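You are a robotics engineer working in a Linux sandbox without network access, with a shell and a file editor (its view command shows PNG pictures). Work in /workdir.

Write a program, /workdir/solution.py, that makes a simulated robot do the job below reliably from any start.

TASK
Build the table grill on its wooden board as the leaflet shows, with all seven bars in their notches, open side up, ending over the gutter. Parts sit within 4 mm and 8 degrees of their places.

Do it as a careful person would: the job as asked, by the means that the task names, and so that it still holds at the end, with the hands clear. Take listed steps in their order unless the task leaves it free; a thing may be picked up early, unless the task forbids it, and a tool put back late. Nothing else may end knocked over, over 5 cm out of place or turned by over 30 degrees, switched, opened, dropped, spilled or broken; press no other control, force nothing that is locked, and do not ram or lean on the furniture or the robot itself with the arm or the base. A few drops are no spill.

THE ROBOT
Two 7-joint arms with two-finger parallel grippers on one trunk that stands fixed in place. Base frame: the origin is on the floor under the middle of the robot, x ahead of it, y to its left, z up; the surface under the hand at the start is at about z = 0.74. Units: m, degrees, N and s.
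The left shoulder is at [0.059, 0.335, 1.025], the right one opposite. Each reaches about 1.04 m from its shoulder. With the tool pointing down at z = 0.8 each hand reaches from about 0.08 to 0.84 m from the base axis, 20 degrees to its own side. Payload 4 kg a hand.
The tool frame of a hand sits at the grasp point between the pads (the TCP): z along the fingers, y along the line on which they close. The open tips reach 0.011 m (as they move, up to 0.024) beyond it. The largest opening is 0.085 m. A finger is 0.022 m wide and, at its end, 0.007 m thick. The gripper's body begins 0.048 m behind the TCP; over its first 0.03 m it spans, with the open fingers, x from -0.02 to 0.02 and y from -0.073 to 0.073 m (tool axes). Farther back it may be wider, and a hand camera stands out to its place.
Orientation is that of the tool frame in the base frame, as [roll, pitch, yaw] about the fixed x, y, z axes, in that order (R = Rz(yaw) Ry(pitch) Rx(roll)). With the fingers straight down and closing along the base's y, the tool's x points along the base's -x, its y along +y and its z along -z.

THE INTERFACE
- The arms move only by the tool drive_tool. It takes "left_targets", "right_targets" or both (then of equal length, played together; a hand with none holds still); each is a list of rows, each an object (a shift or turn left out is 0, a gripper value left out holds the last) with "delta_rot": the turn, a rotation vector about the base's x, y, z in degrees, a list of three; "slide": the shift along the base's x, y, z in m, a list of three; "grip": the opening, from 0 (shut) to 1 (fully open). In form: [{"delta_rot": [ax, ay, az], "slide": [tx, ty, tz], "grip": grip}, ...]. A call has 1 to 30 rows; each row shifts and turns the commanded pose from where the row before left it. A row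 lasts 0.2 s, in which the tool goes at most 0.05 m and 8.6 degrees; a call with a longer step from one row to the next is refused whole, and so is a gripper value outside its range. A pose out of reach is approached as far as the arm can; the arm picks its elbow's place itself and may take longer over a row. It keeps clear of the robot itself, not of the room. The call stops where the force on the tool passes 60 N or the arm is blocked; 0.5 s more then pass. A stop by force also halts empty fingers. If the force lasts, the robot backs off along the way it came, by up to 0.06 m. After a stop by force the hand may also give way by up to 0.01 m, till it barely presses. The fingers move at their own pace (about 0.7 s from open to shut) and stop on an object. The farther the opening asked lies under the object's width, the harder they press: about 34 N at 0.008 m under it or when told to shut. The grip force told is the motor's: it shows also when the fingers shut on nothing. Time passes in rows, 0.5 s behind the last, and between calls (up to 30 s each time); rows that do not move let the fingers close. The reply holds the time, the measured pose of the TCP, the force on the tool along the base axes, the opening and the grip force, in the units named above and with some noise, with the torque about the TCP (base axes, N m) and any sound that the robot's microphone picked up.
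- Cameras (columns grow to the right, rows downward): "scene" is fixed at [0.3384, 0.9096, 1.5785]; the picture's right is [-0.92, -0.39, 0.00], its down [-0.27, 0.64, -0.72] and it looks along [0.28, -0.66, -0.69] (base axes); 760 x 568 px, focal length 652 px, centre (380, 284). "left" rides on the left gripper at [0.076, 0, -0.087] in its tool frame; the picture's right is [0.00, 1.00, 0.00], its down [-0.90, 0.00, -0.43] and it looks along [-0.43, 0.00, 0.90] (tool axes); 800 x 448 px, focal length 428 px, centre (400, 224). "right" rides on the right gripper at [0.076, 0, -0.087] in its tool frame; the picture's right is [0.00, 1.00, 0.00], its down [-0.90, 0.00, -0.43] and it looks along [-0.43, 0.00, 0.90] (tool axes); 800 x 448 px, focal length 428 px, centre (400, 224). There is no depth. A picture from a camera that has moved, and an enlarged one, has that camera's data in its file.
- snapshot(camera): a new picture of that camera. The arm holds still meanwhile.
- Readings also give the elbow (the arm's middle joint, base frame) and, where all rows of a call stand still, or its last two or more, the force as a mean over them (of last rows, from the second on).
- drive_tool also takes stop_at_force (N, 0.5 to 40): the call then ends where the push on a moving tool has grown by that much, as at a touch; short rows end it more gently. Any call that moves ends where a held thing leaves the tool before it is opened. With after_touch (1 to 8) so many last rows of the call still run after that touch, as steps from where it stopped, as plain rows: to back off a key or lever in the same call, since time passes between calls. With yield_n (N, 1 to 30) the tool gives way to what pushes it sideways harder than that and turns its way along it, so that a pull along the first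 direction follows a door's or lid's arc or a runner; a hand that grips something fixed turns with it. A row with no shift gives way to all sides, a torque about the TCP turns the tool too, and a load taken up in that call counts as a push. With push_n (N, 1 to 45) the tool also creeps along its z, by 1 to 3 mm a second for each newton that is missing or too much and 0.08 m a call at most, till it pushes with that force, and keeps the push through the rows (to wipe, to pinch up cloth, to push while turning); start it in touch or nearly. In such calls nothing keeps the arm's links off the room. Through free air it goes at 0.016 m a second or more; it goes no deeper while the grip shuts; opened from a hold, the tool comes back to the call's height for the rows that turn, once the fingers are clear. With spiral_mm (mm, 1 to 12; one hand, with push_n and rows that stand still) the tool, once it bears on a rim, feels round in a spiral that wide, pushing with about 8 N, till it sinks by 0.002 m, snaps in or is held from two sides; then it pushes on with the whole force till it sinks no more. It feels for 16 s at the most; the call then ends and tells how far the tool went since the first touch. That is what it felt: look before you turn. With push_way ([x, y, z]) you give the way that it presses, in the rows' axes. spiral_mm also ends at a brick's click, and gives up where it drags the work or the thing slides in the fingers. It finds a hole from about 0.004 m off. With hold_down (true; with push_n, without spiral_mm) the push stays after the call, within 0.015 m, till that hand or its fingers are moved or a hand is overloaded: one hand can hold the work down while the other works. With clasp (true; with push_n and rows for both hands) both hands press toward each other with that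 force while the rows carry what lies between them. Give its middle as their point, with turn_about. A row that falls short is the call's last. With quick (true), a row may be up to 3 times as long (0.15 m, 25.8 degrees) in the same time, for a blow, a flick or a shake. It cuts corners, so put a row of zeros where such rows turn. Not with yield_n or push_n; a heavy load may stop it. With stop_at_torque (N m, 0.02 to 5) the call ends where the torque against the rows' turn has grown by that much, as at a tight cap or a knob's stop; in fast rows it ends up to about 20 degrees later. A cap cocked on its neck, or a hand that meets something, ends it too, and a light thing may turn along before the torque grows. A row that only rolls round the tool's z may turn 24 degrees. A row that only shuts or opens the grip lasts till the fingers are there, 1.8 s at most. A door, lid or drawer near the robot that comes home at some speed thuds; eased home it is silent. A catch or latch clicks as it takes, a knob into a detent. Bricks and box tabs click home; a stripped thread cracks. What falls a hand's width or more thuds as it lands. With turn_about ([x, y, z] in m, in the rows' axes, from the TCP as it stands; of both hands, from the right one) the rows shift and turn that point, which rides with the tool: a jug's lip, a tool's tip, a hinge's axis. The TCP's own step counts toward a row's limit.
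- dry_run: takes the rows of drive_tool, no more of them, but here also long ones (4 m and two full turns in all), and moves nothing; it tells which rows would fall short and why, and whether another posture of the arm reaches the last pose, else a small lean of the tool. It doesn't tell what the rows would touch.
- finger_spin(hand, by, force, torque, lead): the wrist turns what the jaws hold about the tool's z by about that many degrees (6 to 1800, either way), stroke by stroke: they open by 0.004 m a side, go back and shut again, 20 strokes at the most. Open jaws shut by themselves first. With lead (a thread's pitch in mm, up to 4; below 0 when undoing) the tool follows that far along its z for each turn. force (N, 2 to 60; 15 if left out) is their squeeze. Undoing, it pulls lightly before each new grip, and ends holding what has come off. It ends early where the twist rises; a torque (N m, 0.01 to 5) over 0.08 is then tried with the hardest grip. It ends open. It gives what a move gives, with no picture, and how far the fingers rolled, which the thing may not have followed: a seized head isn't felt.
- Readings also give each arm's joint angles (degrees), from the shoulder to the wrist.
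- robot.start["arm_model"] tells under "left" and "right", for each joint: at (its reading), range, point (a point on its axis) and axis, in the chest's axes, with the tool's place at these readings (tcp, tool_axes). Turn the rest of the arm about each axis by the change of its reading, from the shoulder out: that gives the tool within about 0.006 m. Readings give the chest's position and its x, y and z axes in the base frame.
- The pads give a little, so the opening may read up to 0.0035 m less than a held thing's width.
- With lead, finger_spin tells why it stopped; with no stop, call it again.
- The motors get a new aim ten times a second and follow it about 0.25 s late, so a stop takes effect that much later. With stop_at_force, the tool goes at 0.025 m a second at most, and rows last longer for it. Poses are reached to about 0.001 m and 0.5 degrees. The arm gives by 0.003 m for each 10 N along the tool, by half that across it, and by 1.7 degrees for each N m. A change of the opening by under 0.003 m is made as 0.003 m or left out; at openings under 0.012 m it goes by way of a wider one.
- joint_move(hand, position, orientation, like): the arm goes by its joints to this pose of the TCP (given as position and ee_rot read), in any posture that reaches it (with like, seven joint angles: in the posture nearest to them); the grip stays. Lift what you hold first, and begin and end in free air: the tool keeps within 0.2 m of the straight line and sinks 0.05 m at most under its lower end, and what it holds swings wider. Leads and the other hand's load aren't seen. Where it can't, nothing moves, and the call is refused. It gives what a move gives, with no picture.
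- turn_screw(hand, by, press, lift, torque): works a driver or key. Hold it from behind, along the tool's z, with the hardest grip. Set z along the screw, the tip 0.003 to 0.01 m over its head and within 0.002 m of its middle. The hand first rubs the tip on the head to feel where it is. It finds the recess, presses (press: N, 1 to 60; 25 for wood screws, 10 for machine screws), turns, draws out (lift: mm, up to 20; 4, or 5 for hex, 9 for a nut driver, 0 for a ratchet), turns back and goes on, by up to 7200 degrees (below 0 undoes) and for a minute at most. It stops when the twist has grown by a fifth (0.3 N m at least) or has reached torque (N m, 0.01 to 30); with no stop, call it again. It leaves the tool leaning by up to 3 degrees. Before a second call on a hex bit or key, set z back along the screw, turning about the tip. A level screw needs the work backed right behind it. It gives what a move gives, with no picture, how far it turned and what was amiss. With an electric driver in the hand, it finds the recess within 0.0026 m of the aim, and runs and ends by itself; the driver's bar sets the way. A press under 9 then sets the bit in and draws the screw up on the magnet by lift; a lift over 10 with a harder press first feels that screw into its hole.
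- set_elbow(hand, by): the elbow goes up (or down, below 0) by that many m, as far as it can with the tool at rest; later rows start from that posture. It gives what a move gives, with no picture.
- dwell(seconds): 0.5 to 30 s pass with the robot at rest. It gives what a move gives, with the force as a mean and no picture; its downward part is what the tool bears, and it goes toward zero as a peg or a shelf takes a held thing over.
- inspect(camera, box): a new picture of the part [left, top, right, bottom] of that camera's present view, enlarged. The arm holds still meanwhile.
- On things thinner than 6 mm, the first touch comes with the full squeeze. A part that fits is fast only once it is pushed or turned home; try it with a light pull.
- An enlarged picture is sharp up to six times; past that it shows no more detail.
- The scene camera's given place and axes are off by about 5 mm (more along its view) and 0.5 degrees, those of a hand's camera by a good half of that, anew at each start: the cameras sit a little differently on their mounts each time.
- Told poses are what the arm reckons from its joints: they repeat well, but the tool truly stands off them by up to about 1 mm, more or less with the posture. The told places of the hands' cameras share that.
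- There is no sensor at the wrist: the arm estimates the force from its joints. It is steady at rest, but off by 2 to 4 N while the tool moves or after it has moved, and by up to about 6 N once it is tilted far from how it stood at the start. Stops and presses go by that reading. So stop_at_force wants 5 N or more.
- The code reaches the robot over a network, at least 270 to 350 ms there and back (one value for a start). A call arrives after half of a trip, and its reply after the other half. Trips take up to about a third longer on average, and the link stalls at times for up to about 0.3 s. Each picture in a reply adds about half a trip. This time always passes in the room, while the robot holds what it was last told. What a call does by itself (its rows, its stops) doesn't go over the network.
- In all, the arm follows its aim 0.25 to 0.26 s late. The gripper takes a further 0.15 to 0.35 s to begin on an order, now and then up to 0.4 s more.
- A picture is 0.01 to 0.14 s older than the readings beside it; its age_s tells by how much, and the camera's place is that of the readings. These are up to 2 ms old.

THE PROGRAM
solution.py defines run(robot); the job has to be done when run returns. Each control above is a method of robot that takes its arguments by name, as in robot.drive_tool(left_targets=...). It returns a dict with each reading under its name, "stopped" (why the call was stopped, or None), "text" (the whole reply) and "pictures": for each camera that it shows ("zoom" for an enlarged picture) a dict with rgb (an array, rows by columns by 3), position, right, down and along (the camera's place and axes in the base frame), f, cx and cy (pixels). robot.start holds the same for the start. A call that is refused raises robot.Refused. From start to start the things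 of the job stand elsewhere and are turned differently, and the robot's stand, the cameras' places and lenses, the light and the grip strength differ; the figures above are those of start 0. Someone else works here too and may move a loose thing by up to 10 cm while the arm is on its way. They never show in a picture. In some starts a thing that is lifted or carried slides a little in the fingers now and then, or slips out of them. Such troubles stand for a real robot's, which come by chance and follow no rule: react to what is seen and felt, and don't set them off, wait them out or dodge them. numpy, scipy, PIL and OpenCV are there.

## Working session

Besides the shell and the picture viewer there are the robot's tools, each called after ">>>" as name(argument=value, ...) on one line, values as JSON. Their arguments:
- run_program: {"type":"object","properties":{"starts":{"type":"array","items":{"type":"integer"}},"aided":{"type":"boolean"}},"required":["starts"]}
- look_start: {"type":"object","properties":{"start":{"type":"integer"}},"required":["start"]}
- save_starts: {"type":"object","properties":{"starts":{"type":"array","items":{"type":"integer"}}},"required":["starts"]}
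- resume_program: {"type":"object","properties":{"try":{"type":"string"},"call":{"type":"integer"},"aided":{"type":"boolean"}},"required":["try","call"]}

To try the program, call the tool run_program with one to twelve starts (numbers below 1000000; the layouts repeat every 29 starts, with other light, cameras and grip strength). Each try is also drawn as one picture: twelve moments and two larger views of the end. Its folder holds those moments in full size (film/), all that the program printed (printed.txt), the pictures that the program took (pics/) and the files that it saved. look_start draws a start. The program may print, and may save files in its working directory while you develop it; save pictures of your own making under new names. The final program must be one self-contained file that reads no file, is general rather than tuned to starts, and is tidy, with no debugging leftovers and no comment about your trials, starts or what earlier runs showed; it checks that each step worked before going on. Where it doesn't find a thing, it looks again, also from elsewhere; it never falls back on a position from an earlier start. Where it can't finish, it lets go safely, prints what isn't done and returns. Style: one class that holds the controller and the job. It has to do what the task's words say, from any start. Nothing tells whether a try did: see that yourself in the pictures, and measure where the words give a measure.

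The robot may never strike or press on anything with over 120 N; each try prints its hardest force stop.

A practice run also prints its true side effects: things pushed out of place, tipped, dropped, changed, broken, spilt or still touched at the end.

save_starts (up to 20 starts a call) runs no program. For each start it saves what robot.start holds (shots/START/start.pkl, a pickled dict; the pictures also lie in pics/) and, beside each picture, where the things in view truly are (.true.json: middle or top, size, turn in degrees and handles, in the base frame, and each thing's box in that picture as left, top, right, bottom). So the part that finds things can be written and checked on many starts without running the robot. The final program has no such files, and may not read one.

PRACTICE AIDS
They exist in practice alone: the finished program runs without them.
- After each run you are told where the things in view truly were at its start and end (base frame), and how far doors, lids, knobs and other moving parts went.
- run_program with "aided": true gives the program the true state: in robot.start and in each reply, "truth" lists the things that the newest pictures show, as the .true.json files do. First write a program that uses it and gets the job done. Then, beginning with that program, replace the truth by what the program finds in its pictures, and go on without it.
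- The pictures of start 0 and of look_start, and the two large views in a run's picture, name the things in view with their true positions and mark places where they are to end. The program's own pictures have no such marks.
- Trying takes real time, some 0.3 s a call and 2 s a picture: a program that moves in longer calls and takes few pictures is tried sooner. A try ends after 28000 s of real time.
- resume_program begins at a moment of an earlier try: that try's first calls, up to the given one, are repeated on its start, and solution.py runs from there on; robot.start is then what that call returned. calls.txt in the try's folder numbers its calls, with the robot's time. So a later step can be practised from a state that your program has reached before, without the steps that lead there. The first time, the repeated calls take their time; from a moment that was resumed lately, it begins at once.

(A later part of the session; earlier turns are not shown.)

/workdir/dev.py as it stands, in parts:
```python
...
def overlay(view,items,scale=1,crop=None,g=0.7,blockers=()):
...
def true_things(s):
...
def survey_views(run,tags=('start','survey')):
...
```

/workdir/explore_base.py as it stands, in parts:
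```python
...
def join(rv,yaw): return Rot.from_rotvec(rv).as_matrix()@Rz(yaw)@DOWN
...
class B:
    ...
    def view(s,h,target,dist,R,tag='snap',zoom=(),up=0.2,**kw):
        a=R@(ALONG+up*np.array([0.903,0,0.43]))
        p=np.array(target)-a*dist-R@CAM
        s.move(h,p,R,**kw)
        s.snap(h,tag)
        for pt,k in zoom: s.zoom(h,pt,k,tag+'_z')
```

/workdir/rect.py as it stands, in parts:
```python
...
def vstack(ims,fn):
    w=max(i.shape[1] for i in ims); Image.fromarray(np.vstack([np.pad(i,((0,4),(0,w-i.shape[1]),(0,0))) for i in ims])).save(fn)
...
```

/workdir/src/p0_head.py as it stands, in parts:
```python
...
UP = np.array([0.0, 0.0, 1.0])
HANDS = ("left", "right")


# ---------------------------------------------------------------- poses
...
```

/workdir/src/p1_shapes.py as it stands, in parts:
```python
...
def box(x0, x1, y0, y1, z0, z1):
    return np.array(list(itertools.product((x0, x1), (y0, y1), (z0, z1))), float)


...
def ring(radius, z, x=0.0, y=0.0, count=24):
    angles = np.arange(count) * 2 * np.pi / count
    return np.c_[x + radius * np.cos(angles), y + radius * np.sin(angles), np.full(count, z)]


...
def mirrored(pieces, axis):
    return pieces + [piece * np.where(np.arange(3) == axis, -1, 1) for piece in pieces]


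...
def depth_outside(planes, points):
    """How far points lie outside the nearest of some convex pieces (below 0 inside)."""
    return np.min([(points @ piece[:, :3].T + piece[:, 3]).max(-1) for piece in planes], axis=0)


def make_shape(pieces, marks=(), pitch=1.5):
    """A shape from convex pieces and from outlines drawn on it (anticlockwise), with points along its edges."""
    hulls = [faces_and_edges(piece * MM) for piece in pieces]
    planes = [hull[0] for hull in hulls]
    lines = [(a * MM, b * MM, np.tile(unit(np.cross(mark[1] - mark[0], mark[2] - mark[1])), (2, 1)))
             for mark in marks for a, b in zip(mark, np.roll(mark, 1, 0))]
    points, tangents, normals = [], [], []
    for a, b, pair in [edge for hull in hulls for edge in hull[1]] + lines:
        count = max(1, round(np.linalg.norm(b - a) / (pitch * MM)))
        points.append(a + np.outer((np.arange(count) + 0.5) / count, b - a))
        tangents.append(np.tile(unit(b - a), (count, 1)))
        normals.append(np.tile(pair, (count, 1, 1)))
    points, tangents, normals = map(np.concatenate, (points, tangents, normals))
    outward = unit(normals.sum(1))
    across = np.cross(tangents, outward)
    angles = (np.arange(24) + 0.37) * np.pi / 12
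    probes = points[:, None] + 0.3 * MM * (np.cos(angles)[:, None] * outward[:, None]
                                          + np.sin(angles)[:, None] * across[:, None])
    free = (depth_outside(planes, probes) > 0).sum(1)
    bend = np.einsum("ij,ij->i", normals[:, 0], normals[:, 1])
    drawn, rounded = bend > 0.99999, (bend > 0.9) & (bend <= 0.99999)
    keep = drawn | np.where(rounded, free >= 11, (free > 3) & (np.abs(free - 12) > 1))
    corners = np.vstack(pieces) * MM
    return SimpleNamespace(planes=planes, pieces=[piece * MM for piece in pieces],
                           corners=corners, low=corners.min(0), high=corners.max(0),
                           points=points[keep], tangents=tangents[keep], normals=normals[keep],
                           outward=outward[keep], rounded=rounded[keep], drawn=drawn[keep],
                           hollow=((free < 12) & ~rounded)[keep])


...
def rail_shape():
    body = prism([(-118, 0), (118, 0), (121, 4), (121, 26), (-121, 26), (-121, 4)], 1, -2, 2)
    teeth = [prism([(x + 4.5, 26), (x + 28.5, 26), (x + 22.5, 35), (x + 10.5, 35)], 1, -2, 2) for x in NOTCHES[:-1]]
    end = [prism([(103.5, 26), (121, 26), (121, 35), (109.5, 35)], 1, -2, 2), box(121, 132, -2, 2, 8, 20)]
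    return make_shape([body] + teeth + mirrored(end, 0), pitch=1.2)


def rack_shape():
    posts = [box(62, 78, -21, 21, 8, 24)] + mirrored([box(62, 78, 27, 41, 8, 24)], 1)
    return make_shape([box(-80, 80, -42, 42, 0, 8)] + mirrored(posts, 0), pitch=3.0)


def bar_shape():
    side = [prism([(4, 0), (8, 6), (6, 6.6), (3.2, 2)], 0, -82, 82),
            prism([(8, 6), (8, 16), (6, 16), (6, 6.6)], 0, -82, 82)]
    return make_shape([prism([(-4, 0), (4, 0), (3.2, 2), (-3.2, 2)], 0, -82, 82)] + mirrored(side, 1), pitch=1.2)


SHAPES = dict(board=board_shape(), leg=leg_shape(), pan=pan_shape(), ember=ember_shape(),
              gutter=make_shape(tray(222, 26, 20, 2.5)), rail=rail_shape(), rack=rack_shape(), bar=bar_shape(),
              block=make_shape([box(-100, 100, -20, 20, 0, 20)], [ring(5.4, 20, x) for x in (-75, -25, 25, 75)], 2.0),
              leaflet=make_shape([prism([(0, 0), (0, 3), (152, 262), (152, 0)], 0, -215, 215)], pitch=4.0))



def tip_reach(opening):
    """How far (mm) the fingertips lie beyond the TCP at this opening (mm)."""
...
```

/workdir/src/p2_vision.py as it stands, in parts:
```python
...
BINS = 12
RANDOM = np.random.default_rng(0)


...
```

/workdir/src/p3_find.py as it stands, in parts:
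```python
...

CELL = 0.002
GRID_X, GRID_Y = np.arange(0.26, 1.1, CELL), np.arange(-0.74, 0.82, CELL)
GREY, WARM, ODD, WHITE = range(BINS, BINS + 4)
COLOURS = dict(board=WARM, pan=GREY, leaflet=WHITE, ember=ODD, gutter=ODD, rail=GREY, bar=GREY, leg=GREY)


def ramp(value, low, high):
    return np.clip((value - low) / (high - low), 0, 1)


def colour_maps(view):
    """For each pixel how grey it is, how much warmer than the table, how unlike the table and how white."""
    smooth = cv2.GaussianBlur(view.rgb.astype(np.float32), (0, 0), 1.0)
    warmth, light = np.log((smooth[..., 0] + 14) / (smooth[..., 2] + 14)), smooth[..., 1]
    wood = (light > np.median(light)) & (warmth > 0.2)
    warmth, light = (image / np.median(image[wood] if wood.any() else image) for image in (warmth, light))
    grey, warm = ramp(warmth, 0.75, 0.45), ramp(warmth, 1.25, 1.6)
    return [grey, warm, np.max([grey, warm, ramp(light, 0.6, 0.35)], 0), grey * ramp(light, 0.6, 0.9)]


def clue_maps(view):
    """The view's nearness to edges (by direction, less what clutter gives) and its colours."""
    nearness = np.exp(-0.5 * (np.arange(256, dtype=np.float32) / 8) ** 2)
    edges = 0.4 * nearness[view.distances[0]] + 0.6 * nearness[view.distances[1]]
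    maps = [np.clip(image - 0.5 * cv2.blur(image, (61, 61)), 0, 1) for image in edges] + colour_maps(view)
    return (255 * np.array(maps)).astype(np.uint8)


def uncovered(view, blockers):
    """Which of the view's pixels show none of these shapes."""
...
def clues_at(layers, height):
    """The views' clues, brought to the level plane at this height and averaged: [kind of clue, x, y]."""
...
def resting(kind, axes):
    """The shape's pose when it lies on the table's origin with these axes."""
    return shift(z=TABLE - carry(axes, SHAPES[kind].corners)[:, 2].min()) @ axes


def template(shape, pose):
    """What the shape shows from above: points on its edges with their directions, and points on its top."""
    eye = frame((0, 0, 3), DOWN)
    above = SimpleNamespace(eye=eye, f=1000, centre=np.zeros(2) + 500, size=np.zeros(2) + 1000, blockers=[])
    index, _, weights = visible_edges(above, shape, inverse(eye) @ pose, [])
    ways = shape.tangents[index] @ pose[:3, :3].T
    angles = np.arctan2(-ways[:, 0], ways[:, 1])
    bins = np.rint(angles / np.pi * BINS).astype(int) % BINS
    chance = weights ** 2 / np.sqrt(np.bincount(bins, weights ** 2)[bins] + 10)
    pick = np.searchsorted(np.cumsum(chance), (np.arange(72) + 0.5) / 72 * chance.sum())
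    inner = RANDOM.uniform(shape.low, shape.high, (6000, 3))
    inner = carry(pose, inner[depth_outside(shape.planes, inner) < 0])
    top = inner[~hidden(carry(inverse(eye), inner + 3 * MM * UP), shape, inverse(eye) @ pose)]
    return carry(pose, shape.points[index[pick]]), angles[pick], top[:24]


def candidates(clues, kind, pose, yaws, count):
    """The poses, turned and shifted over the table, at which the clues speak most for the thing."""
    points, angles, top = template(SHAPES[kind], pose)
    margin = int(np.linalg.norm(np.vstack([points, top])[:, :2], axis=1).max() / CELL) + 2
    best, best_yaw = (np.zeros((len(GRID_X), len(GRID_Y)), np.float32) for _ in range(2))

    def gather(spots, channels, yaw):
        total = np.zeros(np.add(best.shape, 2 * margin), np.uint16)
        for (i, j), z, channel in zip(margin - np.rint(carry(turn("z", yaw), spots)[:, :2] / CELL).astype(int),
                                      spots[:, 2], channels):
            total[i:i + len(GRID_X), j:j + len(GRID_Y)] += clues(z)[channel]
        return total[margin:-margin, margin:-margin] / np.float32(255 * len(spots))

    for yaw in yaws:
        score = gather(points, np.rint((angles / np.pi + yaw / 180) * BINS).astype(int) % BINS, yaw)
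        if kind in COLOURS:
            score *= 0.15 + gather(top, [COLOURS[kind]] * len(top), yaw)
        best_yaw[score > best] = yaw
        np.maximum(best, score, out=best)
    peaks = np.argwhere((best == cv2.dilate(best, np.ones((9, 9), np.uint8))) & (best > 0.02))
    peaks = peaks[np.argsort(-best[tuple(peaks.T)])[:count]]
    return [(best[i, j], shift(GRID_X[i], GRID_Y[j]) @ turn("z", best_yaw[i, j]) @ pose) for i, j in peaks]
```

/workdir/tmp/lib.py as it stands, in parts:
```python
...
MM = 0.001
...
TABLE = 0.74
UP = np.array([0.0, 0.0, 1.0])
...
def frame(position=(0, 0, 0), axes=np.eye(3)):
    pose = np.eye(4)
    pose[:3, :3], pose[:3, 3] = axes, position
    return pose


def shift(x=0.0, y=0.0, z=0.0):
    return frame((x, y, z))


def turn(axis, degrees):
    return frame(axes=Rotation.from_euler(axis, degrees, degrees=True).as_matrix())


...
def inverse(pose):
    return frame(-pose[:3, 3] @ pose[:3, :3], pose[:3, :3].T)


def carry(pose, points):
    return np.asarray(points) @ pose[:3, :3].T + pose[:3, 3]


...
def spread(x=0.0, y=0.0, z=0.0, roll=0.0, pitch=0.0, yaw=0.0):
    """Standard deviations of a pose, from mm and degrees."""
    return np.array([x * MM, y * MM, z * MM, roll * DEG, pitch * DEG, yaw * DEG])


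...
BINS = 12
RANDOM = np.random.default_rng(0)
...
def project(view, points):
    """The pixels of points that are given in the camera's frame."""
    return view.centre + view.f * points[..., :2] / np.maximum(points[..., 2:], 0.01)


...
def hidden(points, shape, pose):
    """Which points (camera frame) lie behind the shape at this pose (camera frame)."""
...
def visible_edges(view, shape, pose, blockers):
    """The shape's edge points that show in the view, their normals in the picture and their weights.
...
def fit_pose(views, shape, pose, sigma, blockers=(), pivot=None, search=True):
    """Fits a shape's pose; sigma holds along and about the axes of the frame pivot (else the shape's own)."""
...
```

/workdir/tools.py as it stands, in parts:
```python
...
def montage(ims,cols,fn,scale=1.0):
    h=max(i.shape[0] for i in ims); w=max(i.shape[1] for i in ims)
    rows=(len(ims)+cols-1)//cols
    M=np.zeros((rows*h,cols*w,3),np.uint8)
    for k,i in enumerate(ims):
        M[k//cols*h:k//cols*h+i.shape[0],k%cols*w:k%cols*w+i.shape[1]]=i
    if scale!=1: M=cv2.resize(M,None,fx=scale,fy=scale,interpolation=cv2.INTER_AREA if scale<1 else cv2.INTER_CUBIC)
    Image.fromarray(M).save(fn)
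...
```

```bash
cd /workdir && python3 - <<'E'
s=open('src/p1_shapes.py').read()
s=s.replace('''def rack_shape():
    posts = [box(62, 78, -21, 21, 8, 24)] + mirrored([box(62, 78, 27, 41, 8, 24)], 1)
    return make_shape([box(-80, 80, -42, 42, 0, 8)] + mirrored(posts, 0), pitch=3.0)
''','''def rack_shape(full):
    posts = [box(62, 78, -21, 21, 8, 24)] + mirrored([box(62, 78, 27, 41, 8, 24)], 1)
    rails = mirrored([piece / MM + (0, 24, 8) for piece in rail_shape().pieces], 1)
    return make_shape([box(-80, 80, -42, 42, 0, 8)] + mirrored(posts, 0) + rails * full, pitch=3.0)
''')
s=s.replace('''rail=rail_shape(), rack=rack_shape(), bar=bar_shape(),
''','''rail=rail_shape(), bar=bar_shape(),
              rack=rack_shape(False), full_rack=rack_shape(True),
''')
s=s.replace('''pitch=4.0))



def tip_reach''','''pitch=4.0))


def tip_reach''')
s+='''

def gap(shape, pose, other, place, most=0.03):
    """About how far two shapes stand apart (below 0 where they overlap), but no more than most."""
    least = most
    for a, b, relative in ((shape, other, inverse(place) @ pose), (other, shape, inverse(pose) @ place)):
        hull = carry(relative, a.hull)
        if (hull.min(0) > b.high + least).any() or (hull.max(0) < b.low - least).any():
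            return least
        points = carry(relative, a.points[::2])
        points = points[((points > b.low - most) & (points < b.high + most)).all(1)]
        if len(points):
            least = min(least, depth_outside(b.planes, points).min())
    return least
'''
s=s.replace("corners=corners, low=corners.min(0)","hull=corners[ConvexHull(corners).vertices], low=corners.min(0)")
open('src/p1_shapes.py','w').write(s)
s=open('src/p3_find.py').read()
s=s.replace('.corners)','.hull)')
open('src/p3_find.py','w').write(s)
E
cat > tmp/t1.py <<'E'
from dev import *
import sys
def mk(layers):
    lev=lru_cache(None)(lambda k:clues_at(layers,TABLE+0.004*k)); return lambda z:lev(round((z-TABLE)/0.004))
I=np.eye(4)
def fill(layers,kind,pose,found):
    sh=SHAPES[kind]; pts=carry(pose,RANDOM.uniform(sh.low,sh.high,(3000,3))); pts=pts[depth_outside(sh.planes,carry(inverse(pose),pts))<0][:200]; out=[]
    for v,m,c in layers:
        px=np.rint(project(v,carry(inverse(v.eye),pts))).clip(0,v.size-1).astype(int); ok=c[px[:,1],px[:,0]]>0
        out+=list(m[GREY][px[ok,1],px[ok,0]]/255)
    return np.mean(out) if out else 0
for s in map(int,sys.argv[1:]):
    views=survey_views(f'006_start{s}'); t=time.time()
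    maps=[clue_maps(v) for v in views]; TT=true_things(s); found=[]
    for group in ([('board',I,np.arange(0,180,3),2,1),('pan',I,np.arange(0,360,3),2,1),('leaflet',I,np.arange(-130,-50,2),3,1)],[('ember',I,np.arange(0,180,3),2,1),('gutter',I,np.arange(0,180,3),2,1),('block',I,np.arange(0,180,3),2,1),('full_rack',I,np.arange(0,180,2),3,1)],[('bar',I,np.arange(0,180,3),40,8),('leg',I,[0],7,5),('leg',turn('y',90),np.arange(0,180,10),20,2)]):
      layers=[(v,m,uncovered(v,found)) for v,m in zip(views,maps)]; clues=mk(layers)
      for kind,pose,yaws,n,keep in group:
        C=candidates(clues,kind,resting(kind,pose),yaws,n); txt=''; k=0
        d=lambda P:min([np.linalg.norm((P-T)[:3,3]) for k,T in TT if k==kind]+[.999])*1000
        for q,P in C:
            if any(gap(SHAPES[kind],P,*o)<-0.0005 for o in found): continue
            f=fit_pose(views,SHAPES[kind],P,spread(3,3,0,0,0,2),found,pivot=frame(P[:3,3]))
            txt+=' %.2f/%.2f/%.2f(%d)'%(q,f.quality,fill(layers,kind,f.pose,found),d(f.pose)); k+=1
            if k<keep or keep==1: found.append((SHAPES[kind],f.pose))
            if k==keep: break
        if kind in('bar','leg','full_rack','leaflet'): print(s,kind,txt,'t %.1f'%(time.time()-t))
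    montage([overlay(v,found) for v in views[2:5]+views[6:9]],2,f'tmp/d{s}.png',0.9)
E
./py tmp/t1.py 0 1 2 3 5 6 7 9 10
```

```text
0 leaflet  0.09/0.80/0.99(999) t 5.3
0 full_rack  0.34/0.50/0.32(999) t 8.9
0 bar  0.51/0.86/0.85(0) 0.28/0.55/0.43(0) 0.27/0.52/0.37(0) 0.26/0.57/0.33(144) 0.23/0.53/0.34(0) 0.23/0.56/0.34(0) 0.22/0.52/0.29(0) 0.08/0.30/0.08(314) t 12.0
0 leg  0.53/0.70/0.45(0) 0.49/0.60/0.45(1) 0.45/0.60/0.53(0) 0.40/0.49/0.32(0) 0.25/0.00/0.62(127) t 12.8
0 leg  t 13.1
1 leaflet  0.08/0.77/0.76(999) t 6.0
1 full_rack  0.40/0.55/0.36(999) t 9.6
1 bar  0.41/0.66/0.62(1) 0.33/0.52/0.36(1) 0.31/0.63/0.36(115) 0.28/0.63/0.40(1) 0.25/0.61/0.40(1) 0.21/0.54/0.29(1) 0.11/0.47/0.17(1) 0.07/0.03/0.46(146) t 12.6
1 leg  0.52/0.52/0.35(1) 0.50/0.65/0.49(0) 0.49/0.66/0.31(1) 0.48/0.61/0.25(1) 0.21/0.02/0.51(227) t 13.6
1 leg  t 13.9
2 leaflet  0.09/0.76/0.91(999) t 5.8
2 full_rack  0.34/0.52/0.34(999) t 9.0
2 bar  0.23/0.56/0.40(1) 0.19/0.50/0.25(0) 0.19/0.58/0.22(1) 0.18/0.50/0.24(2) 0.17/0.61/0.24(0) 0.17/0.56/0.21(1) 0.16/0.58/0.19(66) 0.08/0.42/0.02(684) t 11.9
2 leg  0.50/0.62/0.31(0) 0.45/0.55/0.24(0) 0.43/0.54/0.26(1) 0.40/0.51/0.37(0) 0.25/0.09/0.67(58) t 12.9
2 leg  t 13.1
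3 leaflet  0.11/0.73/0.92(999) t 5.4
3 full_rack  0.32/0.45/0.32(999) t 9.0
3 bar  0.38/0.56/0.41(2) 0.33/0.63/0.48(1) 0.33/0.45/0.41(1) 0.31/0.60/0.46(1) 0.27/0.54/0.40(0) 0.24/0.69/0.39(104) 0.20/0.70/0.21(1) t 11.9
3 leg  0.54/0.62/0.40(0) 0.51/0.62/0.26(0) 0.51/0.66/0.41(0) 0.48/0.56/0.35(0) 0.30/0.12/0.58(167) t 12.9
3 leg  t 13.2
5 leaflet  0.08/0.45/0.08(999) t 4.9
5 full_rack  0.33/0.48/0.22(999) t 8.1
5 bar  0.36/0.53/0.77(311) 0.27/0.58/0.54(441) 0.10/0.20/0.22(34) 0.10/0.32/0.27(79) 0.10/0.17/0.19(61) 0.09/0.45/0.23(271) 0.08/0.26/0.13(236) t 10.8
5 leg  0.43/0.53/0.26(2) 0.42/0.42/0.34(1) 0.26/0.45/0.37(1) t 11.5
5 leg  0.23/0.40/0.69(309) t 11.9
6 leaflet  0.06/0.35/0.10(999) t 5.5
6 full_rack  t 8.4
6 bar  0.24/0.62/0.19(78) 0.24/0.53/0.26(1) 0.20/0.56/0.23(1) 0.18/0.68/0.22(1) 0.13/0.55/0.15(0) 0.12/0.19/0.22(307) 0.11/0.53/0.13(0) 0.10/0.60/1.00(262) t 11.3
6 leg  0.42/0.42/0.30(0) 0.37/0.43/0.30(0) 0.34/0.49/0.23(0) 0.30/0.10/0.72(219) 0.11/0.15/0.39(354) t 12.2
6 leg  0.16/0.35/0.39(276) 0.14/0.38/0.93(209) t 12.7
7 leaflet  0.07/0.47/0.10(999) t 5.3
7 full_rack  t 8.1
7 bar  0.38/0.60/0.91(361) 0.31/0.63/0.94(534) 0.31/0.50/0.37(165) 0.17/0.52/0.23(1) 0.15/0.20/0.40(173) 0.15/0.17/0.57(193) 0.12/0.05/0.95(283) 0.11/0.37/0.14(80) t 10.6
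7 leg  0.47/0.62/0.41(0) 0.42/0.67/0.35(0) 0.31/0.28/0.98(352) t 11.3
7 leg  0.20/0.35/0.60(143) 0.19/0.36/0.61(73) t 11.7
9 leaflet  0.14/0.62/0.91(999) t 5.2
9 full_rack  0.37/0.54/0.30(999) t 8.4
9 bar  0.30/0.67/0.46(0) 0.29/0.39/0.43(102) 0.28/0.53/0.44(11) 0.27/0.62/0.44(0) 0.26/0.69/0.45(0) 0.26/0.52/0.37(0) 0.22/0.63/0.34(0) 0.14/0.47/0.34(57) t 11.1
9 leg  0.56/0.78/0.41(0) 0.51/0.58/0.32(0) 0.45/0.45/0.37(0) 0.44/0.57/0.44(0) 0.13/0.25/0.38(181) t 11.9
9 leg  t 12.3
10 leaflet  0.09/0.70/0.59(999) t 4.8
10 full_rack  0.34/0.51/0.30(999) t 7.5
10 bar  0.24/0.67/0.30(0) 0.22/0.62/0.34(151) 0.22/0.42/0.71(483) 0.22/0.66/0.25(0) 0.20/0.57/0.12(0) 0.17/0.62/0.18(0) 0.16/0.62/0.16(1) 0.15/0.58/0.11(1) t 10.2
10 leg  0.51/0.68/0.32(1) 0.48/0.69/0.31(0) 0.45/0.71/0.27(0) 0.35/0.66/0.23(0) 0.30/0.11/0.56(67) t 11.0
10 leg  0.22/0.31/0.62(103) t 11.3
```

```bash
cd /workdir && python3 - <<'E'
s=open('src/p3_find.py').read()
s=s.replace('''    index, _, weights = visible_edges(above, shape, inverse(eye) @ pose, [])
''','''    index, _, weights = visible_edges(above, shape, inverse(eye) @ pose, [])
    low = carry(pose, shape.points[index])[:, 2] < TABLE + 0.085
    index, weights = index[low], weights[low]
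''')
s=s.replace('''    top = inner[~hidden(carry(inverse(eye), inner + 3 * MM * UP), shape, inverse(eye) @ pose)]
''','''    top = inner[~hidden(carry(inverse(eye), inner + 3 * MM * UP), shape, inverse(eye) @ pose)
                & (inner[:, 2] < TABLE + 0.085)]
''').replace('(6000, 3)','(20000, 3)')
open('src/p3_find.py','w').write(s)
E
cat > tmp/t4.py <<'E'
from dev import *
ims=[]
for s in (10,6,1):
    V=survey_views(f'006_start{s}'); v=V[9]
    g,w,o,wh=colour_maps(v)
    sm=cv2.GaussianBlur(v.rgb.astype(np.float32),(0,0),1.0); light=sm[...,1]; light=light/np.median(light[light>np.median(light)])
    ims+=[v.rgb[:330],(255*np.dstack([g,ramp(light,0.75,0.45),w]))[:330].astype(np.uint8)]
montage(ims,2,'tmp/m1.png',1)
E
./py tmp/t4.py; ./py tmp/t1.py 5 6 7 10
```

```text
5 leaflet  0.31/0.65/0.84(999) t 3.5
5 full_rack  0.35/0.52/0.30(999) t 5.9
5 bar  0.28/0.68/0.43(64) 0.27/0.59/0.40(0) 0.26/0.57/0.31(1) 0.24/0.52/0.29(0) 0.21/0.59/0.27(0) 0.21/0.53/0.34(0) 0.14/0.73/0.17(1) 0.10/0.21/0.12(237) t 8.4
5 leg  0.45/0.53/0.26(2) 0.44/0.42/0.32(1) 0.37/0.54/0.22(1) 0.15/0.00/0.57(292) 0.12/0.14/0.39(291) t 9.2
5 leg  0.28/0.52/0.49(2) t 9.5
6 leaflet  0.23/0.34/0.06(999) t 3.7
6 full_rack  t 6.2
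6 bar  0.23/0.53/0.26(1) 0.21/0.62/0.19(78) 0.19/0.53/0.26(0) 0.19/0.68/0.21(1) 0.13/0.53/0.14(0) 0.13/0.56/0.14(0) 0.12/0.56/0.06(13) 0.09/0.60/1.00(262) t 8.4
6 leg  0.39/0.43/0.29(0) 0.31/0.14/0.67(227) 0.30/0.40/0.18(2) 0.11/0.16/0.40(354) 0.10/0.16/0.23(253) t 9.1
6 leg  0.14/0.33/0.87(203) 0.10/0.32/0.27(86) t 9.5
7 leaflet  0.33/0.83/0.97(999) t 4.1
7 full_rack  0.38/0.52/0.28(999) t 6.9
7 bar  0.29/0.50/0.38(165) 0.27/0.57/0.42(1) 0.23/0.61/0.32(0) 0.22/0.47/0.28(1) 0.19/0.49/0.22(1) 0.19/0.56/0.19(0) 0.17/0.55/0.24(1) 0.08/0.22/0.07(258) t 9.7
7 leg  0.42/0.61/0.38(0) 0.39/0.51/0.29(1) 0.37/0.55/0.32(1) 0.36/0.67/0.38(0) 0.18/0.15/0.52(74) t 10.6
7 leg  t 10.8
10 leaflet  0.35/0.71/0.79(999) t 4.1
10 full_rack  0.34/0.51/0.30(999) t 7.0
10 bar  0.29/0.62/0.30(151) 0.25/0.67/0.29(0) 0.21/0.66/0.25(0) 0.20/0.57/0.12(0) 0.18/0.62/0.17(1) 0.17/0.62/0.17(0) 0.16/0.58/0.12(1) 0.12/0.18/0.39(738) t 9.8
10 leg  0.55/0.68/0.38(1) 0.52/0.71/0.28(0) 0.51/0.69/0.34(0) 0.33/0.66/0.17(0) 0.31/0.12/0.53(67) t 10.6
10 leg  t 10.8
```

View /workdir/tmp/m1.png

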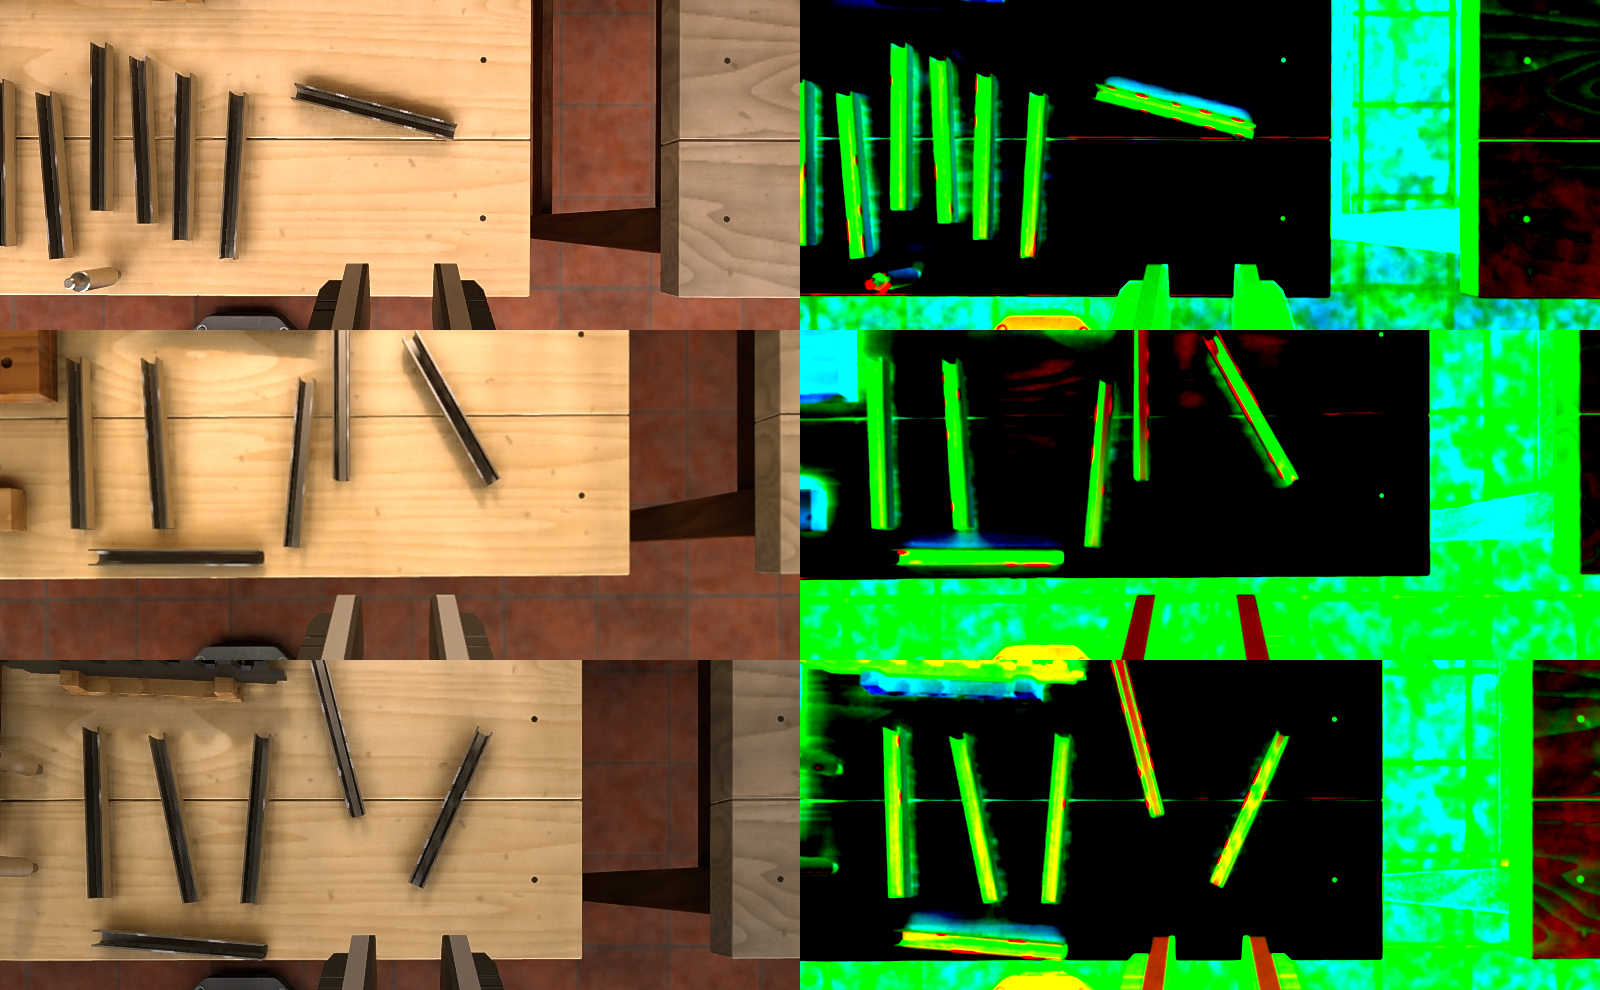

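```bash
cd /workdir && python3 - <<'E'
s=open('src/p3_find.py').read()
s=s.replace('''GREY, WARM, ODD, WHITE = range(BINS, BINS + 4)
COLOURS = dict(board=WARM, pan=GREY, leaflet=WHITE, ember=ODD, gutter=ODD, rail=GREY, bar=GREY, leg=GREY)
''','''STEEL, WARM, ODD, WHITE = range(BINS, BINS + 4)
COLOURS = dict(board=WARM, pan=ODD, leaflet=WHITE, ember=ODD, gutter=ODD, full_rack=ODD, rail=STEEL, bar=STEEL, leg=STEEL)
LEVEL, ON_SIDE, UPSIDE_DOWN, LYING = np.eye(4), turn("x", 90), turn("x", 180), turn("y", 90)
RESTS = dict(leg=[LEVEL, LYING], bar=[LEVEL, ON_SIDE, UPSIDE_DOWN], gutter=[LEVEL, ON_SIDE, UPSIDE_DOWN], rail=[ON_SIDE])
''')
s=s.replace('''"""For each pixel how grey it is, how much''','''"""For each pixel how like steel it is, how much''')
s=s.replace('''    return [grey, warm, np.max([grey, warm, ramp(light, 0.6, 0.35)], 0), grey * ramp(light, 0.6, 0.9)]
''','''    narrow = ramp(light / cv2.morphologyEx(light + 0.02, cv2.MORPH_CLOSE, np.ones((35, 35), np.uint8)), 0.75, 0.45)
    return [np.maximum(grey, narrow * (1 - warm)), warm, np.max([grey, warm, ramp(light, 0.6, 0.35)], 0),
            grey * ramp(light, 0.6, 0.9)]
''')
s=s[:s.index('def candidates(')]+'''def candidates(clues, kind, pose, yaws, area):
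    """The poses, turned and shifted over the area, at which the clues speak most for the thing, with their scores."""
    points, angles, top = template(SHAPES[kind], pose)
    margin = int(np.linalg.norm(np.vstack([points, top])[:, :2], axis=1).max() / CELL) + 2
    best, best_yaw = (np.zeros(area.shape, np.float32) for _ in range(2))

    def gather(spots, channels, yaw):
        total = np.zeros(np.add(best.shape, 2 * margin), np.uint16)
        for (i, j), z, channel in zip(margin - np.rint(carry(turn("z", yaw), spots)[:, :2] / CELL).astype(int),
                                      spots[:, 2], channels):
            total[i:i + len(GRID_X), j:j + len(GRID_Y)] += clues(round((z - TABLE) / LAYER))[channel]
        return total[margin:-margin, margin:-margin] / np.float32(255 * len(spots))

    for yaw in yaws:
        score = gather(points, np.rint((angles / np.pi + yaw / 180) * BINS).astype(int) % BINS, yaw)
        if kind in COLOURS:
            score *= 0.04 + gather(top, [COLOURS[kind]] * len(top), yaw)
        best_yaw[score > best] = yaw
        np.maximum(best, score, out=best)
    peaks = np.argwhere((best == cv2.dilate(best, np.ones((7, 7), np.uint8))) & (best > 0.06) & area)
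    peaks = peaks[np.argsort(-best[tuple(peaks.T)])[:80]]
    return [(best[i, j], shift(GRID_X[i], GRID_Y[j]) @ turn("z", best_yaw[i, j]) @ pose) for i, j in peaks]


def table_area(views):
    """Which cells of the grid lie on the table: the hull of the largest patch of bare wood."""
    layers = [(view, 255 - view.clues, uncovered(view, [])) for view in views]
    bare = cv2.morphologyEx((clues_at(layers, TABLE)[ODD] > 110).astype(np.uint8), cv2.MORPH_OPEN, np.ones((3, 3)))
    patches = cv2.findContours(cv2.dilate(bare, np.ones((7, 7))), cv2.RETR_EXTERNAL, cv2.CHAIN_APPROX_SIMPLE)[0]
    area = np.zeros(bare.shape, np.uint8)
    if patches:
        cv2.fillConvexPoly(area, cv2.convexHull(max(patches, key=cv2.contourArea)), 1)
    return cv2.erode(area, np.ones((7, 7))) > 0


def yaws_for(kind, axes):
    if kind == "leg":
        return [0] if axes is LEVEL else range(0, 180, 10)
    if kind == "leaflet":
        return range(-135, -44, 2)
    return range(0, 360 if kind == "pan" or axes is ON_SIDE else 180, 3)


def find(views, wanted, blockers, area, rests):
    """Up to wanted[kind] things of each kind that rest on the area, clear of the blockers and of each other."""
    layers = [(view, view.clues, uncovered(view, blockers)) for view in views]
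    clues = lru_cache(None)(lambda level: clues_at(layers, TABLE + LAYER * level))
    queue = [(-score, 0, kind, pose, score) for kind in wanted for axes in rests(kind)
             for score, pose in candidates(clues, kind, resting(kind, axes), yaws_for(kind, axes), area)]
    found, taken = [], list(blockers)
    while queue:
        queue.sort(key=lambda entry: -entry[0])
        rank, fitted, kind, pose, score = queue.pop()
        if sum(thing.kind == kind for thing in found) == wanted[kind] or -rank < 0.05:
            continue
        if any(gap(SHAPES[kind], pose, *other, most=0) < (-1 if fitted else -2.5) * MM for other in taken):
            continue
        if fitted:
            found.append(SimpleNamespace(kind=kind, pose=pose, score=-rank, seat=None))
            taken.append((SHAPES[kind], pose))
        else:
            result = fit_pose(views, SHAPES[kind], pose, spread(3, 3, yaw=2), taken, frame(pose[:3, 3]))
            queue.append((-score * ramp(result.quality, 0.2, 0.8), 1, kind, result.pose, score))
    return found
'''
s=s.replace('CELL = 0.002\n','CELL, LAYER = 0.002, 0.004\n')
open('src/p3_find.py','w').write(s)
E
cat > tmp/t1.py <<'E'
from dev import *
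import sys
for s in map(int,sys.argv[1:]):
    views=survey_views(f'006_start{s}'); t=time.time()
    for v in views: v.clues=clue_maps(v)
    TT=true_things(s); things=[]; area=table_area(views)
    for wanted in (dict(board=1,pan=1,leaflet=1),dict(ember=1,gutter=1,block=1,full_rack=1),dict(bar=8,leg=5)):
        things+=find(views,wanted,[(SHAPES[t.kind],t.pose) for t in things],area,lambda k:RESTS['leg'] if k=='leg' else [LEVEL])
    d=lambda t:min([np.linalg.norm((t.pose-T)[:3,3]) for k,T in TT if k==t.kind]+[.999])*1000
    ij=np.argwhere(area)
    print(s,' '.join('%s %.2f(%d)'%(t.kind[:3],t.score,d(t)) for t in things).replace('(999)',''),'t %.1f'%(time.time()-t),GRID_X[ij[:,0].min()].round(3),GRID_Y[ij[:,1].min()].round(3),GRID_Y[ij[:,1].max()].round(3))
    montage([overlay(v,[(SHAPES[t.kind],t.pose) for t in things]) for v in views[2:5]+views[6:9]],2,f'tmp/d{s}.png',0.9)
    pickle.dump(things,open(f'tmp/things{s}.pkl','wb'))
E
./py tmp/t1.py 0 1 2 3 5 6 7 9 10
```

```text
0 boa 0.34(0) lea 0.26 pan 0.19(1) blo 0.48 gut 0.39(0) emb 0.37(0) ful 0.16 bar 0.52(0) leg 0.45(0) leg 0.34(1) leg 0.31(0) bar 0.25(144) bar 0.24(47) bar 0.21(0) bar 0.19(0) bar 0.16(0) bar 0.16(0) bar 0.15(0) t 21.3 0.26 -0.74 0.808
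1 boa 0.45(1) pan 0.22(0) lea 0.16 blo 0.52 gut 0.44(0) emb 0.38(0) ful 0.20 leg 0.41(1) leg 0.37(0) bar 0.36(1) leg 0.34(1) bar 0.28(115) bar 0.28(1) leg 0.27(1) bar 0.25(1) bar 0.21(1) bar 0.17(1) bar 0.14(30) bar 0.12(43) t 20.8 0.392 -0.6 0.818
2 boa 0.46(1) lea 0.34 pan 0.22(1) gut 0.42(1) emb 0.32(0) blo 0.28 ful 0.16 leg 0.37(0) leg 0.27(0) leg 0.23(1) leg 0.21(0) bar 0.19(1) bar 0.16(0) bar 0.16(66) bar 0.16(1) bar 0.15(1) bar 0.13(1) bar 0.12(2) bar 0.11(23) t 23.5 0.26 -0.74 0.7
3 boa 0.52(0) lea 0.34 pan 0.25(0) gut 0.41(0) emb 0.40(0) blo 0.35 ful 0.12 leg 0.39(0) leg 0.38(0) bar 0.37(1) leg 0.34(0) leg 0.28(0) bar 0.26(104) bar 0.23(1) bar 0.23(1) bar 0.22(1) bar 0.17(1) bar 0.17(0) bar 0.15(33) t 20.5 0.396 -0.712 0.7
5 boa 0.31(0) lea 0.15 pan 0.13(0) gut 0.31(1) blo 0.25 emb 0.21(1) ful 0.16 bar 0.34(1) bar 0.28(64) leg 0.26(2) bar 0.24(0) leg 0.23(1) bar 0.22(0) bar 0.21(1) bar 0.19(0) bar 0.19(0) leg 0.16(2) bar 0.14(25) leg 0.14(2) t 21.1 0.394 -0.74 0.752
6 boa 0.21(0) pan 0.14(2) gut 0.31(3) blo 0.30 emb 0.23(0) ful 0.13 leg 0.28(3) bar 0.28(1) bar 0.23(78) bar 0.21(0) bar 0.20(0) bar 0.16(1) bar 0.16(1) leg 0.15(0) bar 0.15(16) leg 0.13(3) bar 0.12(0) leg 0.11(0) t 27.1 0.418 -0.65 0.748
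7 boa 0.39(0) pan 0.26(0) lea 0.21 gut 0.45(0) blo 0.39 emb 0.35(0) ful 0.18 leg 0.43(0) leg 0.32(0) leg 0.25(1) bar 0.24(0) bar 0.23(0) bar 0.22(1) bar 0.21(165) leg 0.21(1) bar 0.15(1) bar 0.15(1) bar 0.14(1) bar 0.11(24) t 21.0 0.26 -0.552 0.818
9 boa 0.43(0) lea 0.33 pan 0.27(0) blo 0.52 gut 0.47(0) emb 0.30(0) ful 0.16 leg 0.53(0) leg 0.30(0) leg 0.26(0) bar 0.25(0) bar 0.22(0) bar 0.21(0) bar 0.17(0) leg 0.17(0) bar 0.15(0) bar 0.13(27) bar 0.11(10) bar 0.09(102) t 24.5 0.26 -0.55 0.818
10 boa 0.64(0) lea 0.20 pan 0.19(1) gut 0.48(0) blo 0.45 emb 0.35(1) ful 0.16 leg 0.43(0) leg 0.43(1) leg 0.41(0) leg 0.37(0) bar 0.29(151) bar 0.27(0) bar 0.25(0) bar 0.21(1) bar 0.20(0) bar 0.20(0) bar 0.17(1) bar 0.12(182) t 19.9 0.276 -0.55 0.818
```

```bash
cd /workdir && python3 - <<'E'
s=open('src/p3_find.py').read()
s=s.replace("ramp(light, 0.6, 0.35)], 0),","ramp(light, 0.75, 0.5)], 0),")
s=s.replace("[ODD] > 110)","[ODD] > 140)")
s=s.replace("ramp(result.quality, 0.2, 0.8)","ramp(result.quality, 0.2, 0.55)")
s=s.replace('''def find(views, wanted, blockers, area, rests):
    """Up to wanted[kind] things of each kind that rest on the area, clear of the blockers and of each other."""
    layers = [(view, view.clues, uncovered(view, blockers)) for view in views]''','''def outlines(things):
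    return [(SHAPES[thing.kind], thing.pose) for thing in things]


def find(views, wanted, known, area, rests):
    """Up to wanted[kind] things of each kind that rest on the area, clear of the known things and of each other."""
    layers = [(view, view.clues, uncovered(view, outlines(known))) for view in views]''')
s=s[:s.index('    found, taken = [], list(blockers)')]+'''    found = []
    while queue:
        queue.sort(key=lambda entry: -entry[0])
        rank, fitted, kind, pose, score = queue.pop()
        if sum(thing.kind == kind for thing in found) == wanted[kind] or -rank < 0.07:
            continue
        if any(gap(SOLIDS[kind], pose, SOLIDS[thing.kind], thing.pose, 0) < (-1.2 if fitted else -2.5) * MM
               for thing in known + found):
            continue
        if fitted:
            found.append(SimpleNamespace(kind=kind, pose=pose, score=-rank, seat=None))
        else:
            result = fit_pose(views, SHAPES[kind], pose, spread(3, 3, yaw=2), outlines(known + found), frame(pose[:3, 3]))
            queue.append((-score * ramp(result.quality, 0.2, 0.55), 1, kind, result.pose, score))
    return found
'''
open('src/p3_find.py','w').write(s)
s=open('src/p1_shapes.py').read()
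s=s.replace('''pitch=4.0))


def tip_reach''','''pitch=4.0))
SOLIDS = dict(SHAPES, bar=make_shape([SHAPES["bar"].hull / MM]),
              leg=make_shape([np.vstack([ring(radius, z * way, count=8) for way in (-1, 1)])
                              for radius, z in ((9.5, 20), (5, 32))]))


def tip_reach''')
open('src/p1_shapes.py','w').write(s)
E
sed -i 's/\[(SHAPES\[t.kind\],t.pose) for t in things\],area/things,area/' tmp/t1.py
./py tmp/t1.py 0 1 2 3 5 > tmp/o1.txt & ./py tmp/t1.py 6 7 9 10 > tmp/o2.txt; wait; cat tmp/o1.txt tmp/o2.txt
```

```text
0 boa 0.53(0) pan 0.33(1) lea 0.26 blo 0.60 gut 0.52(0) emb 0.51(0) ful 0.29 leg 0.59(0) leg 0.55(1) bar 0.51(0) leg 0.48(0) bar 0.42(144) bar 0.41(41) leg 0.36(0) bar 0.34(0) bar 0.29(0) bar 0.27(0) bar 0.25(0) bar 0.23(0) t 16.7 0.394 -0.598 0.8
1 boa 0.53(1) pan 0.33(0) lea 0.24 blo 0.66 gut 0.54(0) emb 0.53(0) ful 0.36 leg 0.52(1) leg 0.50(0) leg 0.47(1) leg 0.47(1) bar 0.45(1) bar 0.38(1) bar 0.38(115) bar 0.36(1) bar 0.35(1) bar 0.29(1) bar 0.16(27) bar 0.11(10) t 17.2 0.396 -0.598 0.8
2 boa 0.61(1) pan 0.36(1) lea 0.35 gut 0.48(1) blo 0.48 emb 0.45(0) ful 0.26 leg 0.48(0) leg 0.41(0) leg 0.39(1) bar 0.33(1) leg 0.32(0) bar 0.27(1) bar 0.26(66) bar 0.24(1) bar 0.24(0) bar 0.22(1) bar 0.21(1) bar 0.16(61) t 14.5 0.394 -0.7 0.698
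3 boa 0.62(0) pan 0.38(0) lea 0.36 blo 0.56 gut 0.52(0) emb 0.51(0) ful 0.20 leg 0.56(0) leg 0.54(0) leg 0.49(0) leg 0.47(0) bar 0.44(1) bar 0.34(1) bar 0.33(1) bar 0.32(104) bar 0.30(1) bar 0.29(0) bar 0.28(1) bar 0.20(24) t 18.5 0.396 -0.7 0.7
5 boa 0.46(0) pan 0.24(0) lea 0.20 gut 0.45(2) blo 0.42 emb 0.41(1) ful 0.29 leg 0.49(2) leg 0.42(1) bar 0.38(1) bar 0.37(64) bar 0.34(0) bar 0.33(1) bar 0.32(0) bar 0.30(0) bar 0.27(0) leg 0.25(1) bar 0.24(25) leg 0.23(2) t 14.5 0.394 -0.648 0.75
6 boa 0.34(1) pan 0.24(2) blo 0.52 gut 0.49(3) emb 0.44(0) ful 0.25 leg 0.49(3) bar 0.35(1) bar 0.35(0) bar 0.33(0) bar 0.32(78) leg 0.28(1) bar 0.28(1) bar 0.27(1) leg 0.26(2) leg 0.24(0) bar 0.22(0) bar 0.16(11) t 20.1 0.442 -0.648 0.748
7 boa 0.45(0) pan 0.42(0) lea 0.22 blo 0.62 gut 0.54(0) emb 0.51(0) ful 0.31 leg 0.55(0) leg 0.52(0) leg 0.46(1) bar 0.40(165) bar 0.40(0) leg 0.38(1) bar 0.32(1) bar 0.30(0) bar 0.26(1) bar 0.24(1) bar 0.24(1) t 19.2 0.396 -0.55 0.818
9 boa 0.52(0) lea 0.42 pan 0.40(0) blo 0.65 emb 0.51(0) gut 0.46(0) ful 0.30 leg 0.51(0) leg 0.49(0) leg 0.41(0) bar 0.31(0) bar 0.29(0) leg 0.28(0) bar 0.27(0) bar 0.27(0) bar 0.22(23) bar 0.22(0) bar 0.21(24) bar 0.21(27) leg 0.08(375) t 20.0 0.346 -0.55 0.818
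10 boa 0.68(0) pan 0.28(1) lea 0.19 blo 0.62 gut 0.54(0) emb 0.46(1) ful 0.29 leg 0.55(0) leg 0.55(1) leg 0.53(0) leg 0.50(0) bar 0.43(0) bar 0.43(151) bar 0.34(0) bar 0.30(0) bar 0.29(1) bar 0.26(1) bar 0.26(0) bar 0.25(330) t 18.7 0.394 -0.548 0.818
```

```bash
cd /workdir && python3 - <<'E'
s=open('src/p1_shapes.py').read()
s=s.replace('''    corners = np.vstack(pieces) * MM
    return SimpleNamespace(''','''    corners = np.vstack(pieces) * MM
    inner = RANDOM.uniform(corners.min(0), corners.max(0), (10000, 3))
    inner = inner[depth_outside(planes, inner) < 0]
    return SimpleNamespace(inner=inner, probes=np.vstack([points[keep][::2], inner[:40]]),
                           ''')
s=s.replace("points = carry(relative, a.points[::2])","points = carry(relative, a.probes)")
open('src/p1_shapes.py','w').write(s)
s=open('src/p2_vision.py').read()
s=s.replace("RANDOM = np.random.default_rng(0)\n","")
open('src/p2_vision.py','w').write(s)
s=open('src/p0_head.py').read()
s=s.replace('HANDS = ("left", "right")\n','HANDS = ("left", "right")\nRANDOM = np.random.default_rng(0)\n')
open('src/p0_head.py','w').write(s)
s=open('src/p3_find.py').read()
s=s.replace('''    inner = RANDOM.uniform(shape.low, shape.high, (20000, 3))
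    inner = carry(pose, inner[depth_outside(shape.planes, inner) < 0])
''','''    inner = carry(pose, shape.inner)
''')
open('src/p3_find.py','w').write(s)
E
./py tmp/t1.py 0 1 2 3 5 > tmp/o1.txt & ./py tmp/t1.py 6 7 9 10 > tmp/o2.txt; wait; cat tmp/o1.txt tmp/o2.txt
```

```text
0 boa 0.53(0) pan 0.33(1) lea 0.29 blo 0.60 gut 0.52(0) emb 0.49(0) ful 0.26 leg 0.57(0) leg 0.55(1) leg 0.49(0) bar 0.48(0) bar 0.38(144) bar 0.35(0) leg 0.33(0) bar 0.30(0) bar 0.27(0) bar 0.26(0) bar 0.23(0) t 14.9 0.394 -0.598 0.8
1 boa 0.53(1) pan 0.34(0) lea 0.19 blo 0.66 gut 0.55(0) emb 0.50(0) ful 0.35 leg 0.55(1) leg 0.54(0) leg 0.52(1) leg 0.47(1) bar 0.43(1) bar 0.36(1) bar 0.36(115) bar 0.35(1) bar 0.33(1) bar 0.30(1) bar 0.15(1) t 20.6 0.396 -0.598 0.8
2 boa 0.59(1) lea 0.37 pan 0.36(1) gut 0.50(1) blo 0.48 emb 0.46(0) ful 0.25 leg 0.47(0) leg 0.43(0) leg 0.42(1) leg 0.32(0) bar 0.32(1) bar 0.26(66) bar 0.26(1) bar 0.25(1) bar 0.23(1) bar 0.21(2) bar 0.20(0) t 15.6 0.394 -0.7 0.698
3 boa 0.62(0) pan 0.38(0) lea 0.38 blo 0.56 emb 0.51(0) gut 0.51(0) ful 0.20 leg 0.55(0) leg 0.54(0) leg 0.48(0) leg 0.47(0) bar 0.41(1) bar 0.35(2) bar 0.33(1) bar 0.31(104) bar 0.30(0) bar 0.29(0) bar 0.27(1) t 21.3 0.396 -0.7 0.7
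5 boa 0.46(0) pan 0.23(0) lea 0.19 gut 0.45(1) blo 0.42 emb 0.41(1) ful 0.27 leg 0.48(2) leg 0.42(1) bar 0.37(1) bar 0.37(64) bar 0.34(0) bar 0.33(0) bar 0.32(1) bar 0.30(0) bar 0.27(0) leg 0.27(1) leg 0.25(2) t 13.7 0.394 -0.648 0.75
6 boa 0.34(0) pan 0.24(2) blo 0.53 gut 0.49(3) emb 0.42(3) ful 0.25 leg 0.48(3) bar 0.32(0) bar 0.31(1) bar 0.30(0) bar 0.29(78) leg 0.27(1) bar 0.27(1) leg 0.26(3) bar 0.24(1) leg 0.22(0) bar 0.19(0) t 23.7 0.442 -0.648 0.748
7 boa 0.45(0) pan 0.42(0) lea 0.18 blo 0.62 gut 0.53(0) emb 0.49(0) ful 0.30 leg 0.54(0) leg 0.46(0) leg 0.44(1) bar 0.36(165) bar 0.35(1) bar 0.35(0) leg 0.35(1) bar 0.31(0) bar 0.27(1) bar 0.24(1) bar 0.23(1) t 18.1 0.396 -0.55 0.818
9 boa 0.52(0) pan 0.40(0) lea 0.35 blo 0.65 gut 0.50(0) emb 0.49(0) ful 0.30 leg 0.53(0) leg 0.47(0) leg 0.43(0) bar 0.30(0) bar 0.29(0) leg 0.29(0) bar 0.28(0) bar 0.26(0) bar 0.24(0) bar 0.18(1) bar 0.14(102) t 19.8 0.346 -0.55 0.818
10 boa 0.69(0) pan 0.29(1) lea 0.24 blo 0.63 gut 0.53(0) emb 0.45(1) ful 0.26 leg 0.56(1) leg 0.56(0) leg 0.51(0) leg 0.51(0) bar 0.40(151) bar 0.38(0) bar 0.36(0) bar 0.29(1) bar 0.27(0) bar 0.26(0) bar 0.25(1) t 20.6 0.394 -0.548 0.818
```

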